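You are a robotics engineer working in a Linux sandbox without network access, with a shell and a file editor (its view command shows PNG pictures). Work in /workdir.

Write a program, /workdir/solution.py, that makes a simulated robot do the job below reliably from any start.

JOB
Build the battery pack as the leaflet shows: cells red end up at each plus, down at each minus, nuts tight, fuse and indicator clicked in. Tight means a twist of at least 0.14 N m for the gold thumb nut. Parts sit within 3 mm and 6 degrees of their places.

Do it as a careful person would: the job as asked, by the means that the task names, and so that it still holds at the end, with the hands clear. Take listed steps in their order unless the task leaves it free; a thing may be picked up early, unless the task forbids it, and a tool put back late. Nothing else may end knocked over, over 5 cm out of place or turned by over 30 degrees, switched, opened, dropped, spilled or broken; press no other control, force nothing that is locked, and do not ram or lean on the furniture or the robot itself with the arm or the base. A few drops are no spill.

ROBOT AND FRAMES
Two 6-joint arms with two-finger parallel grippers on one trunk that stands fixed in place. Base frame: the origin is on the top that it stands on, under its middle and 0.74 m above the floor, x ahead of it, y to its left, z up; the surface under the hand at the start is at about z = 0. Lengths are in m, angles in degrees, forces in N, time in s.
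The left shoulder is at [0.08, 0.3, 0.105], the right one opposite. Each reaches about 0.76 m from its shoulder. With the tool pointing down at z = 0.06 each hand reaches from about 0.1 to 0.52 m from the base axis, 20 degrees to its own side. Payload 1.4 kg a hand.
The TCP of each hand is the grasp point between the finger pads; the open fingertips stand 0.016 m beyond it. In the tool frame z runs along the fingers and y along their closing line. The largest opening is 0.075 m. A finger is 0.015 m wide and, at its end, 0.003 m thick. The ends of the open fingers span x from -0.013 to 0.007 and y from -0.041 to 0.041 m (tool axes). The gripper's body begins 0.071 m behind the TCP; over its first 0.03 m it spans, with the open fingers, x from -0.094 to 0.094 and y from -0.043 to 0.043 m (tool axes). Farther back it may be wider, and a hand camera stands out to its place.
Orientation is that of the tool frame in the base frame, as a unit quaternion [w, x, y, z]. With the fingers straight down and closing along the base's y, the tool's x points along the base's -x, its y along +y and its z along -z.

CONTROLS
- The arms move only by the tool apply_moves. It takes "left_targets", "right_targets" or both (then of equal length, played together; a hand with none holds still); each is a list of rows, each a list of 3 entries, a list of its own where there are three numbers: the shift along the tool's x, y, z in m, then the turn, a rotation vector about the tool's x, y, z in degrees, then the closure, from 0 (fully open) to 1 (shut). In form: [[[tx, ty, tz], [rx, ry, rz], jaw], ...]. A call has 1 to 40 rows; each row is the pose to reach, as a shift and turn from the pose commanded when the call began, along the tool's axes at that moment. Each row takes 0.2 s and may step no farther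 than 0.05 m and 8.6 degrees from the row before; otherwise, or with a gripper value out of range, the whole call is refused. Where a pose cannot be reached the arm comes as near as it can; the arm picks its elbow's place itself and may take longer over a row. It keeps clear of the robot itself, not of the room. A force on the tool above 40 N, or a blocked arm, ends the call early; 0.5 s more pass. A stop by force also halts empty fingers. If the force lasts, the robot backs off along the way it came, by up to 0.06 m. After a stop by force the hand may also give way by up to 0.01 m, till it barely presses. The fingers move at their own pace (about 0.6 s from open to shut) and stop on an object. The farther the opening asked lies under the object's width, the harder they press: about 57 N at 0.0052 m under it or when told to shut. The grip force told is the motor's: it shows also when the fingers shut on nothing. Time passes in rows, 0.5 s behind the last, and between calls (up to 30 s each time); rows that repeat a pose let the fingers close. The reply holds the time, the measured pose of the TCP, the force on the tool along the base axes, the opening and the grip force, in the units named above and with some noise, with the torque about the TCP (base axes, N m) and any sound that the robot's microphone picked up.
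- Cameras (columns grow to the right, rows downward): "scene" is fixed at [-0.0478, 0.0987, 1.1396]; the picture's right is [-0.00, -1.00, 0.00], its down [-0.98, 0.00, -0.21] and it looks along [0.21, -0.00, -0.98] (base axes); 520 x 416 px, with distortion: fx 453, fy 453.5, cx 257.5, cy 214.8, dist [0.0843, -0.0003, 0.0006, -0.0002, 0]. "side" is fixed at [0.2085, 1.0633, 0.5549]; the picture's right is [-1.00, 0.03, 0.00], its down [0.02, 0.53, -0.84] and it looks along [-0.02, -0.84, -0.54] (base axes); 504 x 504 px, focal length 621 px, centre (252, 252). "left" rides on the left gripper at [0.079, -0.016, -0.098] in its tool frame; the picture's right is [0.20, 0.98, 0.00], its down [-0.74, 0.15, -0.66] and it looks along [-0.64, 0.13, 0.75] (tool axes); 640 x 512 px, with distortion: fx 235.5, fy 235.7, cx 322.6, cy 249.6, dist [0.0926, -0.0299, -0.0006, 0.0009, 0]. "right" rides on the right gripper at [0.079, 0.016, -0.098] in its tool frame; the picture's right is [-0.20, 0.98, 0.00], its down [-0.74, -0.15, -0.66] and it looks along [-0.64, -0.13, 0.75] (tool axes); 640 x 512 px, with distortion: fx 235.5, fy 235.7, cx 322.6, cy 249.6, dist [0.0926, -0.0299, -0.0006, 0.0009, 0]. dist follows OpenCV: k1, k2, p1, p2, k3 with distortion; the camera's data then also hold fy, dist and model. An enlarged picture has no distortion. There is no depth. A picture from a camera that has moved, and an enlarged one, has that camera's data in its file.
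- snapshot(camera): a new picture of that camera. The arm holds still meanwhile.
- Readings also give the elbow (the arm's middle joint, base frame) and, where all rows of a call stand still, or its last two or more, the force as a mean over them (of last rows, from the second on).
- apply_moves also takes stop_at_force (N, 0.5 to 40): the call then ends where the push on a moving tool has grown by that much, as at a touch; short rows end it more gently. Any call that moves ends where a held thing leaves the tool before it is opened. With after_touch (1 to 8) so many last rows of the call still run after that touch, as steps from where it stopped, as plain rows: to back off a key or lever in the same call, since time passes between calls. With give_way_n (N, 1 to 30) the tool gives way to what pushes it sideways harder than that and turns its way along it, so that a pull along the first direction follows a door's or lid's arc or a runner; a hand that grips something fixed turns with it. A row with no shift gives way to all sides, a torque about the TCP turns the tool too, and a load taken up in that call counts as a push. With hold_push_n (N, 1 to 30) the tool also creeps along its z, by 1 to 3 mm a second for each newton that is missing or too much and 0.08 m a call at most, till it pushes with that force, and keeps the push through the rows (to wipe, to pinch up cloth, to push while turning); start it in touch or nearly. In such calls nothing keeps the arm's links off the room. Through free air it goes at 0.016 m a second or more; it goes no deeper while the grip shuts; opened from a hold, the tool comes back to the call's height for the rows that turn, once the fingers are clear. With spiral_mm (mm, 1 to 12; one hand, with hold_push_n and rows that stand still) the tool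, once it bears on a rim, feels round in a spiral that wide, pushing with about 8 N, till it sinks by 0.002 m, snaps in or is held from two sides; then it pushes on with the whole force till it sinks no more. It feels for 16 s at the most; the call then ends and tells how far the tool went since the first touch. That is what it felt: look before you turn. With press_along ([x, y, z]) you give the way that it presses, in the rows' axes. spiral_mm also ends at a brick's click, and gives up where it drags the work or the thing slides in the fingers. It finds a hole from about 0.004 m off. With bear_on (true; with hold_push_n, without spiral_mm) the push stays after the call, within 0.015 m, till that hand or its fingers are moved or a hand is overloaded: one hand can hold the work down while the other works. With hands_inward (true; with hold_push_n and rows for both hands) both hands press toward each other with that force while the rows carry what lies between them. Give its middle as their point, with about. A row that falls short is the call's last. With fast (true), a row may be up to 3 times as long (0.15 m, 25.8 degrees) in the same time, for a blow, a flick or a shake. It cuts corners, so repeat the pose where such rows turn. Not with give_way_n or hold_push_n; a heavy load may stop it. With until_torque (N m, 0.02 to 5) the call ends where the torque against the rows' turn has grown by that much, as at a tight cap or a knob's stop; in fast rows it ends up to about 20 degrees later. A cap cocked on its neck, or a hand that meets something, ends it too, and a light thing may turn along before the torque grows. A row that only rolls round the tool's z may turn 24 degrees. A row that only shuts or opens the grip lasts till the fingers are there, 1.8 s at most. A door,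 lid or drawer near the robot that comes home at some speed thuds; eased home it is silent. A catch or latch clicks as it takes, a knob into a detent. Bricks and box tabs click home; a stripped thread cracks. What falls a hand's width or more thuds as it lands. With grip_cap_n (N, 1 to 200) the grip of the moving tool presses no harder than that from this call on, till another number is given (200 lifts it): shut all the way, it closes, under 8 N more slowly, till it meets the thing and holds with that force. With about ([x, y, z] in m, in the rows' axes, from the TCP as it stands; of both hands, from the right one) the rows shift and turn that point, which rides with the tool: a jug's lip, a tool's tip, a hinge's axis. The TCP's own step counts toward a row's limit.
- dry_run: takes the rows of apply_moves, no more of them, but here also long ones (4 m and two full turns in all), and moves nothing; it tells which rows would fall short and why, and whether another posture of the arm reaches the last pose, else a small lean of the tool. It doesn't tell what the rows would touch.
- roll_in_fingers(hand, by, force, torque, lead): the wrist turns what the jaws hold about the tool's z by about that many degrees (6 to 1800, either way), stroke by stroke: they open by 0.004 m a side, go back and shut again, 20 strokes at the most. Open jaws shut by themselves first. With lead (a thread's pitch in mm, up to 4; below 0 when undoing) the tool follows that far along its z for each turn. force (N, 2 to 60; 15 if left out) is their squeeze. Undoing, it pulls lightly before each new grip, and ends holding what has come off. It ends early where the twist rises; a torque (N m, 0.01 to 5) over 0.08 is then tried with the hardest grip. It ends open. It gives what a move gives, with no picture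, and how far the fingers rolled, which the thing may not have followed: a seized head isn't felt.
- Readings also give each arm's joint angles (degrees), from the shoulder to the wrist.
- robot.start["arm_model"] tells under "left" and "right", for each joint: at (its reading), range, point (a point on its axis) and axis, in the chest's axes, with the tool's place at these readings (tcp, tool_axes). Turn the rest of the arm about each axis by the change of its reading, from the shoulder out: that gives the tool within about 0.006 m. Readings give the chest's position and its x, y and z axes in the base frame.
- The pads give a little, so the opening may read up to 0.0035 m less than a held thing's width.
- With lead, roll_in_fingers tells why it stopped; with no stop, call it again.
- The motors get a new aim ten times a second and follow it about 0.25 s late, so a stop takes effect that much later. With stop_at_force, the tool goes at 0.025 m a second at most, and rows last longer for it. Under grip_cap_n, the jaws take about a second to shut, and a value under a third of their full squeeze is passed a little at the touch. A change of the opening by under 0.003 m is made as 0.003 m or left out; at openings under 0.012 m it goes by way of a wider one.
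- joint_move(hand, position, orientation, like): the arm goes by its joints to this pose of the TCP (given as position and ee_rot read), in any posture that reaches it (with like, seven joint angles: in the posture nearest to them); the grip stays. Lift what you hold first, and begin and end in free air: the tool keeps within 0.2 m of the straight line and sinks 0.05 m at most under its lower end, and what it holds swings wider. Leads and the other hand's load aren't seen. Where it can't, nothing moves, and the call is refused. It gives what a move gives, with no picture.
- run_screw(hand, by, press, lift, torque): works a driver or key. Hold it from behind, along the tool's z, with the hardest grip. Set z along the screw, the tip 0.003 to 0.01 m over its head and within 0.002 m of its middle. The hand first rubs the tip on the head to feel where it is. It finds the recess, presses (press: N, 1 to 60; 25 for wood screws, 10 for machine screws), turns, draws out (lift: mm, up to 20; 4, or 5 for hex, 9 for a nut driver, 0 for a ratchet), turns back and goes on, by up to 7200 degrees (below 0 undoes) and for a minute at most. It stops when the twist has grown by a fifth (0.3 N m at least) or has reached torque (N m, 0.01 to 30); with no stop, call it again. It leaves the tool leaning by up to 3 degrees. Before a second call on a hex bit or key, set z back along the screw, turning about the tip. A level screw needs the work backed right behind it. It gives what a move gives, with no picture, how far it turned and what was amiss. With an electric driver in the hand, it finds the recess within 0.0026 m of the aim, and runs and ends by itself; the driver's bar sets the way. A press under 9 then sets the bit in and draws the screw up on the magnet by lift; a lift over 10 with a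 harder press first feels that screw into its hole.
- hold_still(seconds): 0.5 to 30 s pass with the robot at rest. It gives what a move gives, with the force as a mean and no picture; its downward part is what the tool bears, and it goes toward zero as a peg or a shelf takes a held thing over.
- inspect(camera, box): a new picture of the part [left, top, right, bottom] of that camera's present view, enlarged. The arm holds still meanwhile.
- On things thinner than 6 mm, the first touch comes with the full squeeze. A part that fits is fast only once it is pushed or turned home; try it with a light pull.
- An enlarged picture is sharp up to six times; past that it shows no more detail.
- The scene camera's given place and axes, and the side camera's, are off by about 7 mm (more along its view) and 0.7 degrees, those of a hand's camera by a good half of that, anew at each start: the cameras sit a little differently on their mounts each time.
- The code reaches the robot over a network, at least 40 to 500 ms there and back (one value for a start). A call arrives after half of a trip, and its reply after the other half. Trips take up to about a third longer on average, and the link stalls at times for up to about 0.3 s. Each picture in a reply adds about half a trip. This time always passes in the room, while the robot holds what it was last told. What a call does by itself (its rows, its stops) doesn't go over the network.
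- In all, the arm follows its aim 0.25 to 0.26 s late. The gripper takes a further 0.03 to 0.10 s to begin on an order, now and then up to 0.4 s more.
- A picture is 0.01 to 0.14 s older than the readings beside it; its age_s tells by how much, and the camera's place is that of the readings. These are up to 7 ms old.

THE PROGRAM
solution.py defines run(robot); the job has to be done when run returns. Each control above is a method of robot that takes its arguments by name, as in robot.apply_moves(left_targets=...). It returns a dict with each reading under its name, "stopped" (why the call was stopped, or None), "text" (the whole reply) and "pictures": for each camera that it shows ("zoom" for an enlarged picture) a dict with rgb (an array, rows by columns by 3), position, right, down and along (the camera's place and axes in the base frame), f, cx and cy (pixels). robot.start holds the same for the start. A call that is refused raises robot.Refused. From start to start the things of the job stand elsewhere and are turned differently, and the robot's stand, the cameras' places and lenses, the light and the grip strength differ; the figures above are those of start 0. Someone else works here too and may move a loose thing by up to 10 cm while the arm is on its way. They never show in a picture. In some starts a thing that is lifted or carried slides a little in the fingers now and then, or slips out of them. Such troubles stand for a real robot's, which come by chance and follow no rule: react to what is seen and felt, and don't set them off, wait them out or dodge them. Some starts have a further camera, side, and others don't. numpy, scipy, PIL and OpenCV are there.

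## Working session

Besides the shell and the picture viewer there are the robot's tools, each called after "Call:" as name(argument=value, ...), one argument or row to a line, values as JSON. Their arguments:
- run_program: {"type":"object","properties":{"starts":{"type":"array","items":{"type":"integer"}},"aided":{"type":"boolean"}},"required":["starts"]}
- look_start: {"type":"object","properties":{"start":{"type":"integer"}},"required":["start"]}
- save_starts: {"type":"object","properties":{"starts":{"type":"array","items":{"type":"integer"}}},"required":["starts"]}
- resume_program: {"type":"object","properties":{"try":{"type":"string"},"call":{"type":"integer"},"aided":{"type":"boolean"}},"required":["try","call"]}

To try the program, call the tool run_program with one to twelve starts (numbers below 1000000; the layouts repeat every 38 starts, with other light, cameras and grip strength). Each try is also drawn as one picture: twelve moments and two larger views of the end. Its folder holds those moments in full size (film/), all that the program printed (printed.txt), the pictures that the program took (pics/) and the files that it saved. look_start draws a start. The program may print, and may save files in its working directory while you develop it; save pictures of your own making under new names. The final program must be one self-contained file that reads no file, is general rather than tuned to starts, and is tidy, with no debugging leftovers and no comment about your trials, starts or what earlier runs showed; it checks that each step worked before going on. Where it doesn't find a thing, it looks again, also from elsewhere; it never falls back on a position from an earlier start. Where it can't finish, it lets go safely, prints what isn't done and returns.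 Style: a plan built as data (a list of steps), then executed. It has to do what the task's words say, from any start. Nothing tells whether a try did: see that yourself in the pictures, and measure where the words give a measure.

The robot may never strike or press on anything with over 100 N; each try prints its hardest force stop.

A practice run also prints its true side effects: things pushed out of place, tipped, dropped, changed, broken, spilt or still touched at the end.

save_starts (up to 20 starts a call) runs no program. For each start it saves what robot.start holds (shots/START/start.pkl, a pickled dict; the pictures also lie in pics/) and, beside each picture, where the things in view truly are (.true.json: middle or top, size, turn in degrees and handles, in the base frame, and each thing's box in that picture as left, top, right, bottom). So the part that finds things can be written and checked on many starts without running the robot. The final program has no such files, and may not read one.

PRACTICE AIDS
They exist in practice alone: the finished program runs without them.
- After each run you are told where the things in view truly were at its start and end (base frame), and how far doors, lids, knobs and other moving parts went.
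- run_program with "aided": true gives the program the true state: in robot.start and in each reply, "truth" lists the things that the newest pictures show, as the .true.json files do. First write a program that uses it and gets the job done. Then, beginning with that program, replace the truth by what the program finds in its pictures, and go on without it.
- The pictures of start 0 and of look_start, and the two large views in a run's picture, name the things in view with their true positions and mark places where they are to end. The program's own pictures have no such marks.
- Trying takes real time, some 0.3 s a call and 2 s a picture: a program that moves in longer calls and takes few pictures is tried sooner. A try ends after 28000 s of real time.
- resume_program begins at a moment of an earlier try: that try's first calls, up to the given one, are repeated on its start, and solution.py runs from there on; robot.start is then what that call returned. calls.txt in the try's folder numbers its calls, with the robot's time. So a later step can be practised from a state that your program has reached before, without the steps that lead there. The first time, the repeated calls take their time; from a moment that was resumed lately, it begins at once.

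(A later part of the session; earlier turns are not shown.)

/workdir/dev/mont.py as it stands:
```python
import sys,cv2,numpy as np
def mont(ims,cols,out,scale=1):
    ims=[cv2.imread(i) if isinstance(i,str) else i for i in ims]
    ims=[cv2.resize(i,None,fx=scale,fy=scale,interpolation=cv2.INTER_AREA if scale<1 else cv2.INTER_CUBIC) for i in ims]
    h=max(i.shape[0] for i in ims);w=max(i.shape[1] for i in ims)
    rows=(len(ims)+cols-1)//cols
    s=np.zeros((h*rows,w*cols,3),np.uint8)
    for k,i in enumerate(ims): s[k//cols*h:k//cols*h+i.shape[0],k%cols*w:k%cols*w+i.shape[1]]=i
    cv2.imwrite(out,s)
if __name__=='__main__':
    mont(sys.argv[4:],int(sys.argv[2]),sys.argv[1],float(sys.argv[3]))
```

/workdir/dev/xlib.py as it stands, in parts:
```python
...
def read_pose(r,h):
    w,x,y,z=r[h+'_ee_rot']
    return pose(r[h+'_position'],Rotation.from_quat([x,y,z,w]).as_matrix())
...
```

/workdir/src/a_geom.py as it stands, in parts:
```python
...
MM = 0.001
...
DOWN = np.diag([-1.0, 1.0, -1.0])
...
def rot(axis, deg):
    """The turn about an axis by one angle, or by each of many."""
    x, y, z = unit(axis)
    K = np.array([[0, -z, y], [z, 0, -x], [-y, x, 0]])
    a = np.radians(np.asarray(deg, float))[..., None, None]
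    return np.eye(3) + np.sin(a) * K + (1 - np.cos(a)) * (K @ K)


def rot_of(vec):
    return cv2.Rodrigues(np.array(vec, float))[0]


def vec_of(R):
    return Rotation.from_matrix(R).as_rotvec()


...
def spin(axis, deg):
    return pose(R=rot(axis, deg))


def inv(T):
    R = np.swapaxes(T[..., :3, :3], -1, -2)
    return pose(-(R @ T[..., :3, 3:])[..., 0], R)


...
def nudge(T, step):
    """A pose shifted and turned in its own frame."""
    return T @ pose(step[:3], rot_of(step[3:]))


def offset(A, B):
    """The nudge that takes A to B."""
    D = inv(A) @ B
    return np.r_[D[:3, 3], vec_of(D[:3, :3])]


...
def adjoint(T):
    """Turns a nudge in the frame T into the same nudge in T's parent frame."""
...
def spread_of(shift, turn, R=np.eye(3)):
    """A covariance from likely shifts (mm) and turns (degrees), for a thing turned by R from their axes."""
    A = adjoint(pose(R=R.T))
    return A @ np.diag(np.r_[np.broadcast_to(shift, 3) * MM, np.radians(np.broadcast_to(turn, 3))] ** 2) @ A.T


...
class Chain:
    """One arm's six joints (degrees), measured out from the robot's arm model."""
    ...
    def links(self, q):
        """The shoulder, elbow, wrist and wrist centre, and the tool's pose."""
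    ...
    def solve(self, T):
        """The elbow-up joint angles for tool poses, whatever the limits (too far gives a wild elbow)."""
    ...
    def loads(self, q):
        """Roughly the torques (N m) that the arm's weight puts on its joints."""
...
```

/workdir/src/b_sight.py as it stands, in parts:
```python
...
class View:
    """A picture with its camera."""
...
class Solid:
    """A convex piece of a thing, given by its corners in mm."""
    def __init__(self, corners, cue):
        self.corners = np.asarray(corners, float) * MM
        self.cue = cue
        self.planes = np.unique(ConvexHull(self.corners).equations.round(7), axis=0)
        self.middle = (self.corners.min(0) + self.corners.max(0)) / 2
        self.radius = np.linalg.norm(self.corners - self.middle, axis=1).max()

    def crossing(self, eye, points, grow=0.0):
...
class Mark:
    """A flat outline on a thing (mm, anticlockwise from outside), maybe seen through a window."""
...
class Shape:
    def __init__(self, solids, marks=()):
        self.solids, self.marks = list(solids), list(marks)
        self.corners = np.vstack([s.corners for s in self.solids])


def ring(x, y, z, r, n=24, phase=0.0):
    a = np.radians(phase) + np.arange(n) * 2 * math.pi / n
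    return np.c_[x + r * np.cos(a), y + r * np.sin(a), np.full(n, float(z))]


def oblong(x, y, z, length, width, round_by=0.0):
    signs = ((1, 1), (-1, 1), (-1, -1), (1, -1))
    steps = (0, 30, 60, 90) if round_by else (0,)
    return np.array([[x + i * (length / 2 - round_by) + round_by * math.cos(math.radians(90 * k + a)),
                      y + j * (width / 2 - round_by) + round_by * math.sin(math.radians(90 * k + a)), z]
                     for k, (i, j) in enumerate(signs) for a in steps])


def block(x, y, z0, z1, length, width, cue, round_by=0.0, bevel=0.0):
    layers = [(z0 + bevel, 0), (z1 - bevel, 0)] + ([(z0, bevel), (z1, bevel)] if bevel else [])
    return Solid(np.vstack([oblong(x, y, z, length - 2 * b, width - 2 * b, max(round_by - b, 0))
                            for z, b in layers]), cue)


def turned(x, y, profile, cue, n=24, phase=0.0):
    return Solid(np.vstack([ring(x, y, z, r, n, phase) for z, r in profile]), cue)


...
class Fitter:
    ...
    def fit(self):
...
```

View /workdir/view/a.png

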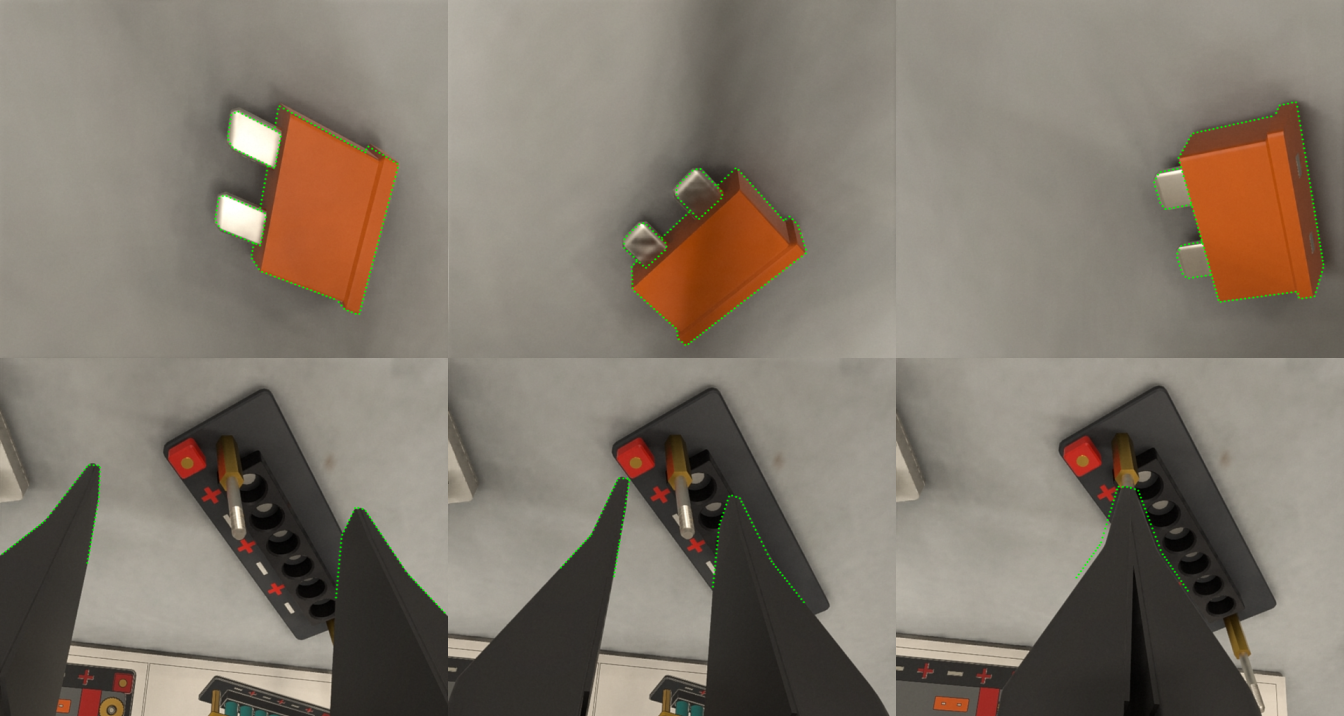

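```bash
cd /workdir; python3 - <<'E'
import sys; sys.path.insert(0,'dev')
from geo2 import *
log=[e for e in pickle.load(open('runs/007_start0/log.pkl','rb')) if e['tag']=='pic']
Cs=[inv(read_pose(e['r'],'left'))@View(e['pic']).pose for e in log]
o=np.array([offset(Cs[0],C) for C in Cs])*([1000]*3+[57.3]*3); print(o.mean(0),o.std(0)); print(o[:8])
M=nudge(Cs[0],o.mean(0)/([1000]*3+[57.3]*3)); np.set_printoptions(precision=5); print(M)
print({k:v for k,v in log[3]['pic'].items() if k!='rgb'}); print({k:v for k,v in log[3]['r'].items() if k not in('text','truth')})
for h in('left','right'):
    Cs=[]
    for s in range(40):
        d=pickle.load(open(f'shots/{s}/start.pkl','rb')); Cs.append(inv(read_pose(d,h))@View(d['pictures'][h]).pose)
    o=np.array([offset(Cs[0],C) for C in Cs]); M=nudge(Cs[0],o.mean(0)); print(h,M[:3,3],np.degrees(vec_of(M[:3,:3])),o.std(0)*([1000]*3+[57.3]*3))
    print(set((d['pictures'][h]['f']) for d in [pickle.load(open(f'shots/{s}/start.pkl','rb')) for s in range(40)]))
print(d.keys())
E
```

```text
[ 0.5614  0.6361  0.1962  0.1239 -0.0126 -0.0109] [0.4449 0.4309 0.4694 0.0722 0.0845 0.0838]
[[ 0.      0.      0.      0.      0.      0.    ]
 [ 0.49    0.2916 -0.0633  0.1125 -0.0066  0.0039]
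 [ 0.8952  0.4376  0.0585  0.0735 -0.0883 -0.0122]
 [ 1.4848  0.2484  0.0821  0.0473 -0.186  -0.2121]
 [ 0.7947  0.7225  0.6183  0.2591 -0.0369  0.0785]
 [ 0.9274  0.3028 -0.6393  0.0554  0.0285  0.0683]
 [ 0.8623  0.5834  0.2224  0.1716 -0.1032 -0.0201]
 [ 0.3819  1.1952  0.3108  0.2211  0.0305  0.0717]]
[[ 0.20246 -0.73835 -0.64331  0.07873]
 [ 0.97929  0.15291  0.1327  -0.01616]
 [ 0.00038 -0.65686  0.75402 -0.09755]
 [ 0.       0.       0.       1.     ]]
{'position': array([0.1687, 0.2656, 0.2615]), 'right': array([-0.1927,  0.975 , -0.1104]), 'down': array([0.6345, 0.2096, 0.7439]), 'along': array([ 0.7485,  0.0733, -0.659 ]), 'f': 496.5, 'cx': 448.2, 'cy': 433.6, 'age_s': 0.034}
{'stopped': None, 't': 11.6, 'left_position': [0.2614, 0.2736, 0.1758], 'left_ee_rot': [0.073, 0.001, 0.997, -0.039], 'left_force': [0.4, -0.2, 0.4], 'left_torque': [0.05, 0.0, 0.02], 'left_gripper_width': 0.0751, 'left_grip_force': 0.1, 'left_joint angles': [3.4, -12.3, 0.0, 103.2, 80.4, 86.1, 3.6], 'left_elbow': [0.0238, 0.3019, 0.3628], 'right_position': [0.3984, -0.2953, 0.1203], 'right_ee_rot': [-0.011, 0.002, 1.0, 0.003], 'right_force': [0.1, -0.5, 0.3], 'right_torque': [-0.01, 0.0, -0.02], 'right_gripper_width': 0.0751, 'right_grip_force': 0.0, 'right_joint angles': [0.5, 26.1, 0.0, 73.7, 81.5, 89.7, 0.7], 'right_elbow': [0.196, -0.299, 0.3419], "left joints allow a turn about the tool's z of": [130.0, -120.0], 'chest position': [0.0001, 0.0001, 0.105], 'chest axes': [[1.0, 0.0, 0.0], [0.0, 1.0, 0.0], [0.0, 0.0, 1.0]]}
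left [ 0.07859 -0.01633 -0.09757] [-34.36963 -27.95935  74.68561] [0.38274 0.33507 0.30543 0.0864  0.06259 0.06517]
{235.5}
right [ 0.07858  0.01629 -0.09846] [-29.50261 -36.24857  96.79048] [0.63154 0.51444 0.41578 0.06919 0.0668  0.06329]
{235.5}
dict_keys(['stopped', 'text', 't', 'left_position', 'left_ee_rot', 'left_force', 'left_torque', 'left_gripper_width', 'left_grip_force', 'left_joint angles', 'left_elbow', 'right_position', 'right_ee_rot', 'right_force', 'right_torque', 'right_gripper_width', 'right_grip_force', 'right_joint angles', 'right_elbow', 'chest position', 'chest axes', 'pictures', 'arm_model'])
```

```bash
cd /workdir; python3 - <<'E'
import sys; sys.path.insert(0,'dev')
from geo2 import *
np.set_printoptions(precision=4)
for e in pickle.load(open('runs/009_start0/log.pkl','rb')):
    if e['tag']=='pic' and e['name'][0] in 'hf': print(e['name'],e['pic']['position'],e['pic']['along'],e['r']['left_position'],e['r']['left_ee_rot'],e['r']['left_joint angles'])
E
head -12 dev/armfit3.py; grep -n "armdata" dev/*.py | head
```

```text
h0 [0.1409 0.1371 0.2483] [ 0.6397  0.1374 -0.7562] [0.2192, 0.1537, 0.1504] [-0.002, -0.006, 1.0, -0.002] [35.5, -4.6, 0.0, 103.2, 81.4, 89.8, 36.2]
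f0 [0.1409 0.1371 0.2483] [ 0.6397  0.1374 -0.7562] [0.2192, 0.1537, 0.1504] [-0.002, -0.006, 1.0, -0.002] [35.5, -4.6, 0.0, 103.2, 81.4, 89.8, 36.2]
h0.3 [0.1409 0.1378 0.2485] [ 0.6399  0.1347 -0.7567] [0.2194, 0.154, 0.1504] [-0.002, -0.004, 1.0, -0.002] [35.4, -4.6, 0.0, 103.2, 81.4, 89.7, 35.9]
f0.3 [0.1409 0.1378 0.2485] [ 0.6399  0.1347 -0.7566] [0.2194, 0.154, 0.1504] [-0.002, -0.004, 1.0, -0.002] [35.4, -4.6, 0.0, 103.2, 81.4, 89.7, 35.9]
h0.6 [0.1411 0.1385 0.2486] [ 0.6405  0.132  -0.7566] [0.2196, 0.1543, 0.1505] [-0.002, -0.003, 1.0, -0.002] [35.4, -4.6, 0.0, 103.2, 81.4, 89.7, 35.7]
f0.6 [0.1411 0.1385 0.2486] [ 0.6405  0.132  -0.7566] [0.2196, 0.1543, 0.1505] [-0.002, -0.003, 1.0, -0.002] [35.4, -4.6, 0.0, 103.2, 81.4, 89.7, 35.7]
h0.75 [0.141  0.1384 0.2487] [ 0.6417  0.1294 -0.756 ] [0.2197, 0.1541, 0.1507] [-0.001, -0.001, 1.0, -0.003] [35.4, -4.5, 0.0, 103.1, 81.4, 89.7, 35.5]
f0.75 [0.141  0.1384 0.2487] [ 0.6417  0.1294 -0.7559] [0.2197, 0.1541, 0.1507] [-0.001, -0.001, 1.0, -0.003] [35.4, -4.5, 0.0, 103.1, 81.4, 89.7, 35.5]
h1 [0.1412 0.138  0.2489] [ 0.6412  0.1344 -0.7555] [0.2195, 0.1541, 0.1511] [-0.001, -0.002, 1.0, 0.0] [35.6, -4.4, 0.0, 102.9, 81.6, 89.9, 35.8]
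f1 [0.1412 0.138  0.2489] [ 0.6413  0.1344 -0.7555] [0.2195, 0.1541, 0.1511] [-0.001, -0.002, 1.0, 0.0] [35.6, -4.4, 0.0, 102.9, 81.6, 89.9, 35.8]
from geo import *
from scipy.optimize import least_squares
np.set_printoptions(precision=2,suppress=True,linewidth=200)
st=pickle.load(open('shots/0/start.pkl','rb'))
c=Chain(st['arm_model']['left'],np.array(st['chest position']))
data,M0=pickle.load(open('dev/armdata.pkl','rb'))
data=[d for d in data if d[4]>0.8]
U=np.array([1000]*3+[57.3]*3)
def torques(q):
    J,T=c.links(q)
    pts=[(J[0]+J[1])/2,(J[1]+J[2])/2,J[2],J[3],carry(T,[-0.02,0,-0.09])]
    ms=[1.4,1.0,0.45,0.4,0.9]
dev/armfit.py:26:pickle.dump((data,M0),open('dev/armdata.pkl','wb'))
dev/armfit2.py:7:data,M0=pickle.load(open('dev/armdata.pkl','rb'))
dev/armfit3.py:6:data,M0=pickle.load(open('dev/armdata.pkl','rb'))
```

```bash
cd /workdir; python3 - <<'E'
import sys; sys.path.insert(0,'dev')
from geo2 import *
d=pickle.load(open('shots/0/start.pkl','rb'))
for h in('left','right'):
    c=Chain(d['arm_model'][h],np.array(d['chest position'])); print(c.limits.T,c.sense,c.lengths,c.crook,c.shoulder,c.wrist,c.foot)
for q in([0,-80,150,60,90,0],[0,-70,120,80,90,0],[0,-50,110,85,90,0],[0,-30,100,85,90,0],[0,-60,100,85,90,0]):
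    J,T=c.links(np.array(q)); print(q,J[:,[0,2]].round(2).tolist(),T[:3,3],T[:3,2])
for s in range(0,38,1):
    d=pickle.load(open(f'shots/{s}/start.pkl','rb')); p=d['pictures']['scene']; print(s,np.round(p['position'],2),np.round(p['along'],2),p['f'],end=' | ' if s%2==0 else '\n')
E
python3 dev/mont.py view/a.png 3 1 shots/0/pics/000_side.png shots/12/pics/000_side.png shots/33/pics/000_side.png
```

```text
[[-148.  -88.    2.  -88.    2. -118.]
 [ 173.  118.  175.   88.  178.  118.]] [-1.  1.  1.] [0.2641 0.2522 0.0741] -13.761114136515246 [0.02  0.105] [-0.044   0.     -0.1662] [0.0601 0.3001 0.    ]
[[-148.  -88.    2.  -88.    2. -118.]
 [ 173.  118.  175.   88.  178.  118.]] [ 1. -1. -1.] [0.264  0.2522 0.074 ] -13.768665979289011 [0.02  0.105] [-0.044   0.     -0.1663] [ 0.0601 -0.2999  0.    ]
[0, -80, 150, 60, 90, 0] [[0.08, 0.1], [-0.18, 0.15], [0.03, 0.29], [0.09, 0.24]] [ 0.1855 -0.2999  0.1029] [ 0.766   0.     -0.6428]
[0, -70, 120, 80, 90, 0] [[0.08, 0.1], [-0.17, 0.2], [-0.02, 0.4], [0.04, 0.35]] [ 0.1369 -0.2999  0.2106] [ 0.766   0.     -0.6428]
[0, -50, 110, 85, 90, 0] [[0.08, 0.1], [-0.12, 0.27], [0.06, 0.45], [0.1, 0.39]] [ 0.1618 -0.2999  0.2271] [ 0.5736  0.     -0.8192]
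[0, -30, 100, 85, 90, 0] [[0.08, 0.1], [-0.05, 0.33], [0.16, 0.47], [0.19, 0.41]] [ 0.2194 -0.2999  0.2375] [ 0.4226  0.     -0.9063]
[0, -60, 100, 85, 90, 0] [[0.08, 0.1], [-0.15, 0.24], [-0.04, 0.46], [0.02, 0.42]] [ 0.1345 -0.2999  0.2894] [ 0.8192  0.     -0.5736]
0 [-0.05  0.1   1.14] [ 0.21 -0.   -0.98] 453.0 | 1 [ 0.45 -0.29  1.4 ] [-0.16  0.21 -0.97] 563.2
2 [0.06 0.05 0.99] [ 0.26 -0.05 -0.97] 563.2 | 3 [0.14 0.06 1.57] [ 0.16  0.15 -0.98] 563.2
4 [ 0.08 -0.24  1.01] [ 0.24  0.26 -0.94] 546.5 | 5 [-0.13  0.01  1.03] [ 0.33 -0.05 -0.94] 456.4
6 [0.06 0.01 1.03] [ 0.23 -0.12 -0.97] 461.0 | 7 [-0.01 -0.12  0.97] [ 0.25  0.08 -0.97] 463.6
8 [ 0.42 -0.16  1.13] [-0.1  -0.17 -0.98] 398.0 | 9 [-0.01 -0.06  1.08] [ 0.18  0.08 -0.98] 443.5
10 [0.01 0.16 1.04] [ 0.19 -0.21 -0.96] 491.1 | 11 [0.   0.15 1.03] [ 0.28 -0.22 -0.93] 523.4
12 [0.08 0.24 0.98] [ 0.17 -0.39 -0.9 ] 487.3 | 13 [-0.04 -0.04  1.03] [ 0.29  0.03 -0.96] 467.4
14 [0.   0.22 1.12] [ 0.33 -0.08 -0.94] 563.2 | 15 [-0.   -0.02  0.99] [ 0.32  0.02 -0.95] 553.7
16 [ 0.09 -0.1   1.07] [ 0.2   0.11 -0.97] 563.2 | 17 [-0.05  0.26  1.01] [ 0.38 -0.15 -0.91] 524.5
18 [ 0.06 -0.15  0.98] [ 0.26  0.12 -0.96] 486.2 | 19 [-0.08  0.15  1.01] [ 0.28 -0.26 -0.92] 540.0
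20 [ 0.03 -0.01  1.01] [ 0.25  0.01 -0.97] 514.3 | 21 [-0.03  0.03  1.  ] [ 0.33 -0.02 -0.94] 563.2
22 [-0.08 -0.22  0.97] [ 0.3   0.22 -0.93] 440.9 | 23 [-0.03  0.09  1.03] [ 0.27 -0.17 -0.95] 539.8
24 [-0.21 -0.12  1.32] [ 0.35  0.09 -0.93] 563.2 | 25 [ 0.   -0.11  1.03] [ 0.22  0.08 -0.97] 487.0
26 [-0.09  0.22  1.42] [ 0.25 -0.05 -0.97] 563.2 | 27 [0.07 0.1  1.01] [ 0.23 -0.11 -0.97] 563.2
28 [-0.07  0.01  1.02] [ 0.38 -0.02 -0.92] 563.2 | 29 [-0.06  0.11  0.97] [ 0.29 -0.22 -0.93] 542.3
30 [-0.17  1.21  0.71] [ 0.43 -0.65 -0.63] 500.4 | 31 [-0.03  0.07  1.03] [ 0.23 -0.12 -0.97] 487.7
32 [ 0.18 -0.02  1.04] [ 0.05  0.11 -0.99] 433.1 | 33 [0.43 0.05 1.19] [-0.15  0.3  -0.94] 563.2
34 [-0.11 -0.06  0.97] [ 0.32  0.03 -0.95] 442.5 | 35 [ 0.4  -0.06  1.03] [-0.19  0.08 -0.98] 474.9
36 [-0.13 -0.08  0.98] [ 0.36  0.05 -0.93] 474.7 | 37 [0.02 0.07 1.03] [ 0.19 -0.09 -0.98] 485.5
```

View /workdir/view/a.png

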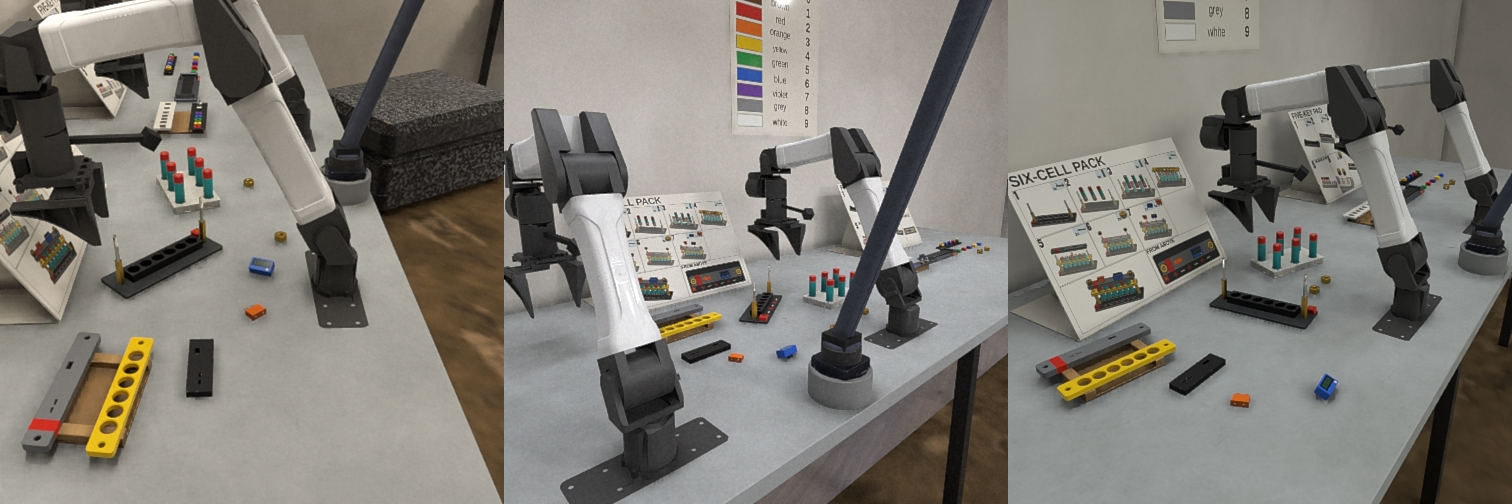

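```bash
cd /workdir; python3 - <<'E'
s=open('src/b_sight.py').read()
s=s.replace('''        self.planes = np.unique(ConvexHull(self.corners).equations.round(7), axis=0)
        self.middle = (self.corners.min(0) + self.corners.max(0)) / 2
        self.radius = np.linalg.norm(self.corners - self.middle, axis=1).max()
''','''        self.hull = ConvexHull(self.corners)
        self.planes = np.unique(self.hull.equations.round(7), axis=0)
        self.middle = (self.corners.min(0) + self.corners.max(0)) / 2
        self.half = self.corners.max(0) - self.middle
        self.radius = np.linalg.norm(self.corners - self.middle, axis=1).max()

    def distance(self, points, far):
        """How far points are outside it, at the least; exact enough up to far."""
        d = np.linalg.norm(np.maximum(np.abs(points - self.middle) - self.half, 0), axis=1)
        near = d < far
        if near.any():
            faces = (points[near] @ self.planes[:, :3].T + self.planes[:, 3]).max(1)
            d[near] = np.where(d[near] > 0, np.maximum(d[near], faces), faces)
        return d

    def skin(self, spacing):
        """Points all over its surface, its corners first."""
        points = [self.corners]
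        for a, b, c in self.corners[self.hull.simplices]:
            n = math.ceil(2 * max(np.linalg.norm(b - a), np.linalg.norm(c - a)) / spacing)
            i, j = np.triu_indices(n + 1)
            points.append(a + np.outer(i / n, b - a) + np.outer(1 - j / n, c - a))
        points = np.vstack(points)
        cells = np.rint((points - self.middle) / (self.half / np.ceil(self.half / spacing)))
        return points[np.unique(cells, axis=0, return_index=True)[1]]
''')
s=s.replace('''        self.corners = np.vstack([s.corners for s in self.solids])
''','''        self.corners = np.vstack([s.corners for s in self.solids])
        self.middle = (self.corners.min(0) + self.corners.max(0)) / 2
        self.half = self.corners.max(0) - self.middle
        self.radius = float(np.linalg.norm(self.half))

    def distance(self, points, far):
        d = np.full(len(points), far)
        near = (np.abs(points - self.middle) < self.half + far).all(1)
        if near.any():
            d[near] = np.min([solid.distance(points[near], far) for solid in self.solids], 0)
        return d
''')
open('src/b_sight.py','w').write(s)
E
cat > src/c_parts.py <<'E'
from functools import lru_cache

from b_sight import *

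# ------------------------------------------------------ the parts (mm)

POCKETS = [-57.5, -34.5, -11.5, 11.5, 34.5, 57.5]
STUDS = [-82.0, 82.0]
POCKET_FLOOR, POCKET_RIM, POST_TOP, STUD_TOP = 5.4, 18.0, 45.3, 92.0
CELL_LENGTH, BRIDGE_HEIGHT = 65.0, 10.0
FUSE_X, FUSE_PINS, INDICATOR_X, INDICATOR_PLUG = -36.0, 7.0, 30.0, 8.0
FULL_OPENING = 0.075


def at(x, y, z, R=np.eye(3)):
    return pose(np.array([x, y, z]) * MM, R)


def plus_sign(x, y, z, length, width):
    a, b = length / 2, width / 2
    return [[x + i, y + j, z] for i, j in ((a, b), (b, b), (b, a), (-b, a), (-b, b), (-a, b),
                                           (-a, -b), (-b, -b), (-b, -a), (b, -a), (b, -b), (a, -b))]


class Grip:
    """A way to hold a part: the tool's pose in the part's frame, and the width between the pads."""

    def __init__(self, point, yaw, tilt, width, cost=0.0, depth=8.0):
        self.T = at(*point, rot(Z, yaw) @ rot(Y, tilt) @ DOWN) @ at(0, 0, depth - 16)
        self.point, self.tilt, self.depth = np.array(point) * MM, tilt, depth * MM
        self.width, self.cost = width * MM, cost


class Kind:
    """A sort of thing: its shape, the turns that leave it the same, and how it can be held."""

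    def __init__(self, name, shape, same_after=360, grips=()):
        self.name, self.shape, self.grips = name, shape, list(grips)
        self.round = same_after < 90
        self.twins = spin(Z, np.arange(0, 360, same_after))
        self.skin = np.vstack([solid.skin(0.006) for solid in shape.solids]) if grips else None


def base_kind():
    solids = [block(0, 0, 0, 5.1, 196, 68, "dark", 5, 0.7), block(0, 0, 5, POCKET_RIM, 140, 27.6, "dark"),
              block(-88, -22, 5, 15.2, 15.7, 15.7, "red", 1.5, 0.5)]
    for x in STUDS:
        solids += [turned(x, 0, [(5, 6), (POST_TOP, 6)], "gold", 6),
                   turned(x, 0, [(POST_TOP, 3), (STUD_TOP - 2, 3), (STUD_TOP, 1.5)], "any", 16)]
    marks = [Mark(ring(x, 0, POCKET_FLOOR, 5.1), "bright", ring(x, 0, POCKET_RIM - 0.5, 9.6)) for x in POCKETS]
    marks += [Mark(plus_sign(x, -24.1, 5.2, 12.4, 3.15), "red") for x in POCKETS[::2]]
    marks += [Mark(oblong(x, -24.1, 5.2, 12.4, 3.2), "bright") for x in POCKETS[1::2]]
    return Kind("base", Shape(solids, marks + [Mark(ring(-88, -22, 15.2, 3.5), "bright")]))


def cell_kind():
    shape = Shape([turned(0, 0, [(0, 8.6), (0.6, 9.1), (53, 9.1)], "teal", 32),
                   turned(0, 0, [(53, 9.2), (63.4, 9.2), (64, 8.6)], "red", 32),
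                   turned(0, 0, [(64, 4.5), (CELL_LENGTH, 4.5)], "any", 16)])
    grips = [Grip((0, 0, z), 0, axial + tilt, 18.3, abs(tilt) / 30 + 0.15 * (tilt < 0))
             for z, axial in ((57.5, 0), (7.5, 180)) for tilt in (0, 15, -15, 30, -30, 45, -45)]
    grips += [Grip((0, 0, 32.5), 0, tilt, 18.3, 0.5 + abs(abs(tilt) - 90) / 60)
              for tilt in (90, -90, 60, -60, 120, -120)]
    return Kind("cell", shape, 15, grips)


def bar_grips(height, yaws):
    return [Grip((x, 0, height / 2 + lift), yaw, tilt, 30, abs(x) / 50 + abs(tilt) / 30 + lift / 4)
            for x in (0, -25, 25, -45, 45, -72, 72) for yaw in yaws for tilt in (0, 15, -15, 30, -30, 45, -45, 60)
            for lift in (0, 9.5 - height / 2) if not (lift and abs(tilt) > 30)]


def spacer_kind():
    holes = [(x, 9.85) for x in POCKETS] + [(x, 3.9) for x in STUDS]
    marks = [Mark(ring(x, 0, 0, r), "hole", ring(x, 0, 7.3, r)) for x, r in holes]
    return Kind("spacer", Shape([block(0, 0, 0, 8, 184, 30, "yellow", 4.2, 0.5)], marks), 180, bar_grips(8, [0]))


def bridge_kind():
    top = BRIDGE_HEIGHT
    solids = [block(0, 0, 0, top, 184, 30, "any", 4, 0.4), block(-64, 0, 0, top + 0.1, 15.7, 30.1, "red")]
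    marks = [Mark(ring(x, 0, top - 0.8, 3.6), "dark") for x in STUDS]
    marks += [Mark(oblong(FUSE_X + dx, 0, top - 0.8, 6.4, 2.1), "dark") for dx in (-6, 6)]
    marks += [Mark(oblong(INDICATOR_X, 5, top - 0.8, 12.4, 5.3), "dark")]
    return Kind("bridge", Shape(solids, marks), 360, bar_grips(top, [0, 180]))


def nut_kind():
    shape = Shape([turned(0, 0, [(4, 10.3), (13, 10.3)], "gold"), turned(0, 0, [(0, 6.5), (4, 6.5)], "gold")],
                  [Mark(ring(0, 0, 13, 3.2), "dark")])
    grips = [Grip((0, 0, 8.5), 0, tilt, 20.8, abs(tilt) / 15, 6) for tilt in (0, 10, -10, 20, -20, 30, 40)]
    return Kind("nut", shape, 15, grips)


def fuse_kind():
    solids = [block(0, 0, FUSE_PINS, 21.5, 23.8, 8.4, "orange"), block(0, 0, 21.5, 24, 25.6, 9.5, "orange")]
    solids += [Solid(np.vstack([oblong(x, 0, FUSE_PINS, 5, 1.8), oblong(x, 0, 0.8, 5, 1.8), oblong(x, 0, 0, 3.4, 0.9)]),
                     "any") for x in (-6, 6)]
    grips = [Grip((0, 0, 16), 90, tilt, 24, abs(tilt) / 45, 3.5) for tilt in (0, 20, -20, 35, -35, 45, -45, 55, -55, 90, -90)]
    return Kind("fuse", Shape(solids), 180, grips)


def indicator_kind():
    solids = [block(0, 0, INDICATOR_PLUG, 20, 36, 22, "blue", 2.5, 0.8), block(0, 5, 0, INDICATOR_PLUG, 11.6, 4.6, "dark")]
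    marks = [Mark(oblong(0, 2.4, 20, 30, 13), "dark"), Mark(ring(12, -7.4, 20.2, 1.8), "bright")]
    grips = [Grip((0, 0, 15), yaw, tilt, 36, abs(tilt) / 30, 5)
             for yaw in (90, -90) for tilt in (0, 15, -15, 30, -30, 45, -45)]
    return Kind("indicator", Shape(solids, marks), 360, grips)


BASE, CELL, SPACER, BRIDGE = base_kind(), cell_kind(), spacer_kind(), bridge_kind()
NUT, FUSE, INDICATOR = nut_kind(), fuse_kind(), indicator_kind()

# A finger's cross-sections: z, its far x, its near x, its thickness.
FINGER = [(16.4, -4.5, 6.5, 3.1), (-10, -30, 6.5, 6.85), (-42, -56, 7, 18.4), (-62, -90, 8, 26)]
CAMERA_MOUNTS = {"left": at(78.65, -16.25, -97.55, rot_of(np.radians([-34.37, -27.96, 74.69]))),
                 "right": at(78.6, 16.3, -98.45, rot_of(np.radians([-29.50, -36.25, 96.79])))}


@lru_cache(maxsize=None)
def hand_shape(side, opening):
    """The gripper in its tool frame for an opening in mm: fingertips first, then finger blades, then the rest."""
    def section(sign, z, far, near, thick):
        y = opening / 2 + 0.035 * (16 - max(z, -42))
        return [[far, sign * y, z], [near, sign * y, z], [near, sign * (y + thick), z], [far + thick, sign * (y + thick), z]]

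    solids = [Solid(section(sign, *upper) + section(sign, *lower), "dark" if k < 2 else "none")
              for k, (upper, lower) in enumerate(zip(FINGER, FINGER[1:])) for sign in (-1, 1)]
    y = CAMERA_MOUNTS[side][1, 3] / MM
    return Shape(solids + [block(-44, 0, -90, -62, 104, max(86, opening + 52), "none"),
                           turned(-44, 0, [(-170, 32), (-90, 32)], "none", 12), block(-82, 0, -112, -88, 28, 40, "none"),
                           block(80, y, -118, -92, 26, 26, "none"), block(28, y / 2, -128, -106, 84, 30, "none")])


@lru_cache(maxsize=None)
def hand_skin(side, opening):
    """Points on the gripper, and the room that each should be given."""
    sizes = [(3.5, 0.0)] * 2 + [(7, 1.5)] * 2 + [(13, 5.0)] * 7
    skins = [(solid.skin(spacing * MM), room * MM) for solid, (spacing, room) in zip(hand_shape(side, opening).solids, sizes)]
    return np.vstack([p for p, _ in skins]), np.concatenate([np.full(len(p), room) for p, room in skins])
E
cat > src/d_belief.py <<'E'
from c_parts import *

# ------------------------------------------- what is known, and how well

class Frame:
    """A pose, and how each unknown of the belief nudges it."""

    def __init__(self, T, J):
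        self.T, self.J = T, J

    def __matmul__(self, other):
        return Frame(self.T @ other.T, adjoint(inv(other.T)) @ self.J + other.J)

    def inverse(self):
        return Frame(inv(self.T), -adjoint(self.T) @ self.J)


class Belief:
    """One Kalman filter over the arms' faults and the poses of cameras and things."""

    def __init__(self):
        self.P = np.zeros((0, 0))
        self.members = []

    def join(self, member, spread):
        first = len(self.P)
        self.P = block_diag(self.P, spread)
        self.members.append(member)
        return slice(first, len(self.P))

    def spread(self, frame):
        return frame.J @ self.P @ frame.J.T

    def fade(self, place, kept, fresh):
        self.P[place] *= kept
        self.P[:, place] *= kept
        self.P[place, place] += fresh

    def surprise(self, frame, fit):
        """How many standard deviations a fit would drag the belief."""
        S = self.spread(frame)
        y = np.linalg.solve(np.eye(6) + fit.information @ S, fit.pull - fit.information @ offset(fit.T, frame.T))
        return math.sqrt(max(y @ S @ y, 0))

    def learn(self, relation, fit):
        """Take in a fit of the frame that relation() gives."""
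        total = np.zeros(len(self.P))
        for _ in range(3):
            frame = relation()
            PJ = self.P @ frame.J.T
            gain = PJ @ np.linalg.inv(np.eye(6) + fit.information @ frame.J @ PJ)
            step = gain @ (fit.pull - fit.information @ (offset(fit.T, frame.T) - frame.J @ total)) - total
            for member in self.members:
                member.correct(step[member.place])
            total += step
        self.P -= gain @ fit.information @ PJ.T
        self.P = (self.P + self.P.T) / 2


class Body:
    """Something with an uncertain pose, on the table or riding on a parent."""

    def __init__(self, belief, T, spread, parent=None):
        self.belief, self.T, self.parent = belief, T, parent
        self.place = belief.join(self, spread)

    @property
    def pose(self):
        return self.T if self.parent is None else self.parent.pose @ self.T

    def frame(self):
        J = np.zeros((6, len(self.belief.P)))
        J[:, self.place] = np.eye(6)
        return Frame(self.T, J) if self.parent is None else self.parent.frame() @ Frame(self.T, J)

    def correct(self, step):
        self.T = nudge(self.T, step)

    def loosen(self, spread):
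        self.belief.fade(self.place, 1.0, spread)

    def reset(self, T, spread, parent=None):
        self.T, self.parent = T, parent
        self.belief.fade(self.place, 0.0, spread)

    def attach(self, parent):
        """Ride on another parent from now on, keeping what is known."""
        own = self.frame() if parent is None else parent.frame().inverse() @ self.frame()
        A = np.eye(len(self.belief.P))
        A[self.place] = own.J
        self.belief.P = A @ self.belief.P @ A.T
        self.T, self.parent = own.T, parent


class Thing(Body):
    def __init__(self, belief, kind, T, spread, parent=None):
        super().__init__(belief, T, spread, parent)
        self.kind, self.shape = kind, kind.shape
        self.fitted = False


class Linkage:
    """Where an arm's tool truly is, for what its motors read."""

    MOUNT, ZERO, SAG, PLAY, TIP, SLACK = (slice(k, k + 6) for k in range(0, 36, 6))
    SLACK_SPREAD = spread_of(0.35, 0.1)
    PLAY_WIDTH = 0.16

    def __init__(self, belief, chain):
        self.belief, self.chain = belief, chain
        self.faults = np.zeros(36)
        self.faults[self.SAG] = [0, 0.02, 0.02, 0.4, 0.4, 0.2]
        self.faults[self.PLAY][0] = 0.15
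        joints = np.r_[2, 1.5, 2, 2.5, 2, 2, 0, 0.06, 0.08, 0.4, 0.4, 0.4, 0.08, 0.04, 0.04, 0.06, 0.08, 0.1]
        self.place = belief.join(self, block_diag(spread_of((12, 12, 8), 1.0), np.diag(joints ** 2),
                                                  spread_of(2.0, 0.4), self.SLACK_SPREAD))
        self.q, self.lag = None, np.zeros(6)

    def correct(self, step):
        self.faults += step

    def moved_to(self, q):
        """Follow a new reading: the gears' play trails the motion, and what no fault explains changes with it."""
        if self.q is not None:
            self.lag = np.clip(self.lag + (q - self.q) / self.PLAY_WIDTH, -1, 1)
            way = np.abs(q - self.q).max()
            kept = math.exp(-way / 40 - min(way, 0.3) / 6)
            self.faults[self.SLACK] *= kept
            self.belief.fade(slice(self.place.stop - 6, self.place.stop), kept, (1 - kept ** 2) * self.SLACK_SPREAD)
        self.q = q

    def ends(self, faults):
        """The true poses of the arm's foot and of the tool on its flange."""
        def step(v):
            return pose(v[..., :3], Rotation.from_rotvec(v[..., 3:]).as_matrix())

        foot = pose(self.chain.foot)
        return foot @ step(faults[..., self.MOUNT]) @ inv(foot), step(faults[..., self.TIP] + faults[..., self.SLACK])

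    def bend(self, q, faults, lag):
        return faults[..., self.ZERO] + faults[..., self.SAG] * self.chain.loads(q) - faults[..., self.PLAY] * lag

    def posture(self, q, faults=None):
        """The true joint places and tool pose for readings."""
        faults = self.faults if faults is None else faults
        mount, tip = self.ends(faults)
        joints, T = self.chain.links(q + self.bend(q, faults, self.lag))
        return joints @ np.swapaxes(mount[..., :3, :3], -1, -2) + mount[..., None, :3, 3], mount @ T @ tip

    def readings_for(self, T):
        """The readings at which the tool is truly at the poses T."""
        mount, tip = self.ends(self.faults)
        true = self.chain.solve(inv(mount) @ T @ inv(tip))
        q = true - self.bend(true - self.faults[self.ZERO], self.faults, self.lag)
        q = true - self.bend(q, self.faults, self.lag)
        lag = np.where(np.abs(q - self.q) > 0.04, np.sign(q - self.q), self.lag)
        return q + self.faults[self.PLAY] * (lag - self.lag)

    @property
    def pose(self):
        return self.posture(self.q)[1]

    def frame(self):
        T = self.pose
        D = inv(T) @ self.posture(self.q, self.faults + 1e-6 * np.eye(36))[1]
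        J = np.zeros((6, len(self.belief.P)))
        J[:, self.place] = np.c_[D[:, :3, 3], D[:, 2, 1], D[:, 0, 2], D[:, 1, 0]].T / 1e-6
        return Frame(T, J)
E
cd src && python3 -c "
import time;t=time.time()
from d_belief import *
print(time.time()-t,[ (k.name,len(k.skin),len(k.grips)) for k in(CELL,SPACER,BRIDGE,NUT,FUSE,INDICATOR)]);t=time.time();print(len(hand_skin('left',30)[0]),time.time()-t)
print(CELL.grips[1].T)"
```

```text
0.7649977207183838 [('cell', 262, 20), ('spacer', 538, 91), ('bridge', 628, 182), ('nut', 116, 7), ('fuse', 176, 11), ('indicator', 140, 14)]
1712 0.016376495361328125
[[-0.96592583  0.         -0.25881905  0.00207055]
 [ 0.          1.          0.          0.        ]
 [ 0.25881905  0.         -0.96592583  0.06522741]
 [ 0.          0.          0.          1.        ]]
```

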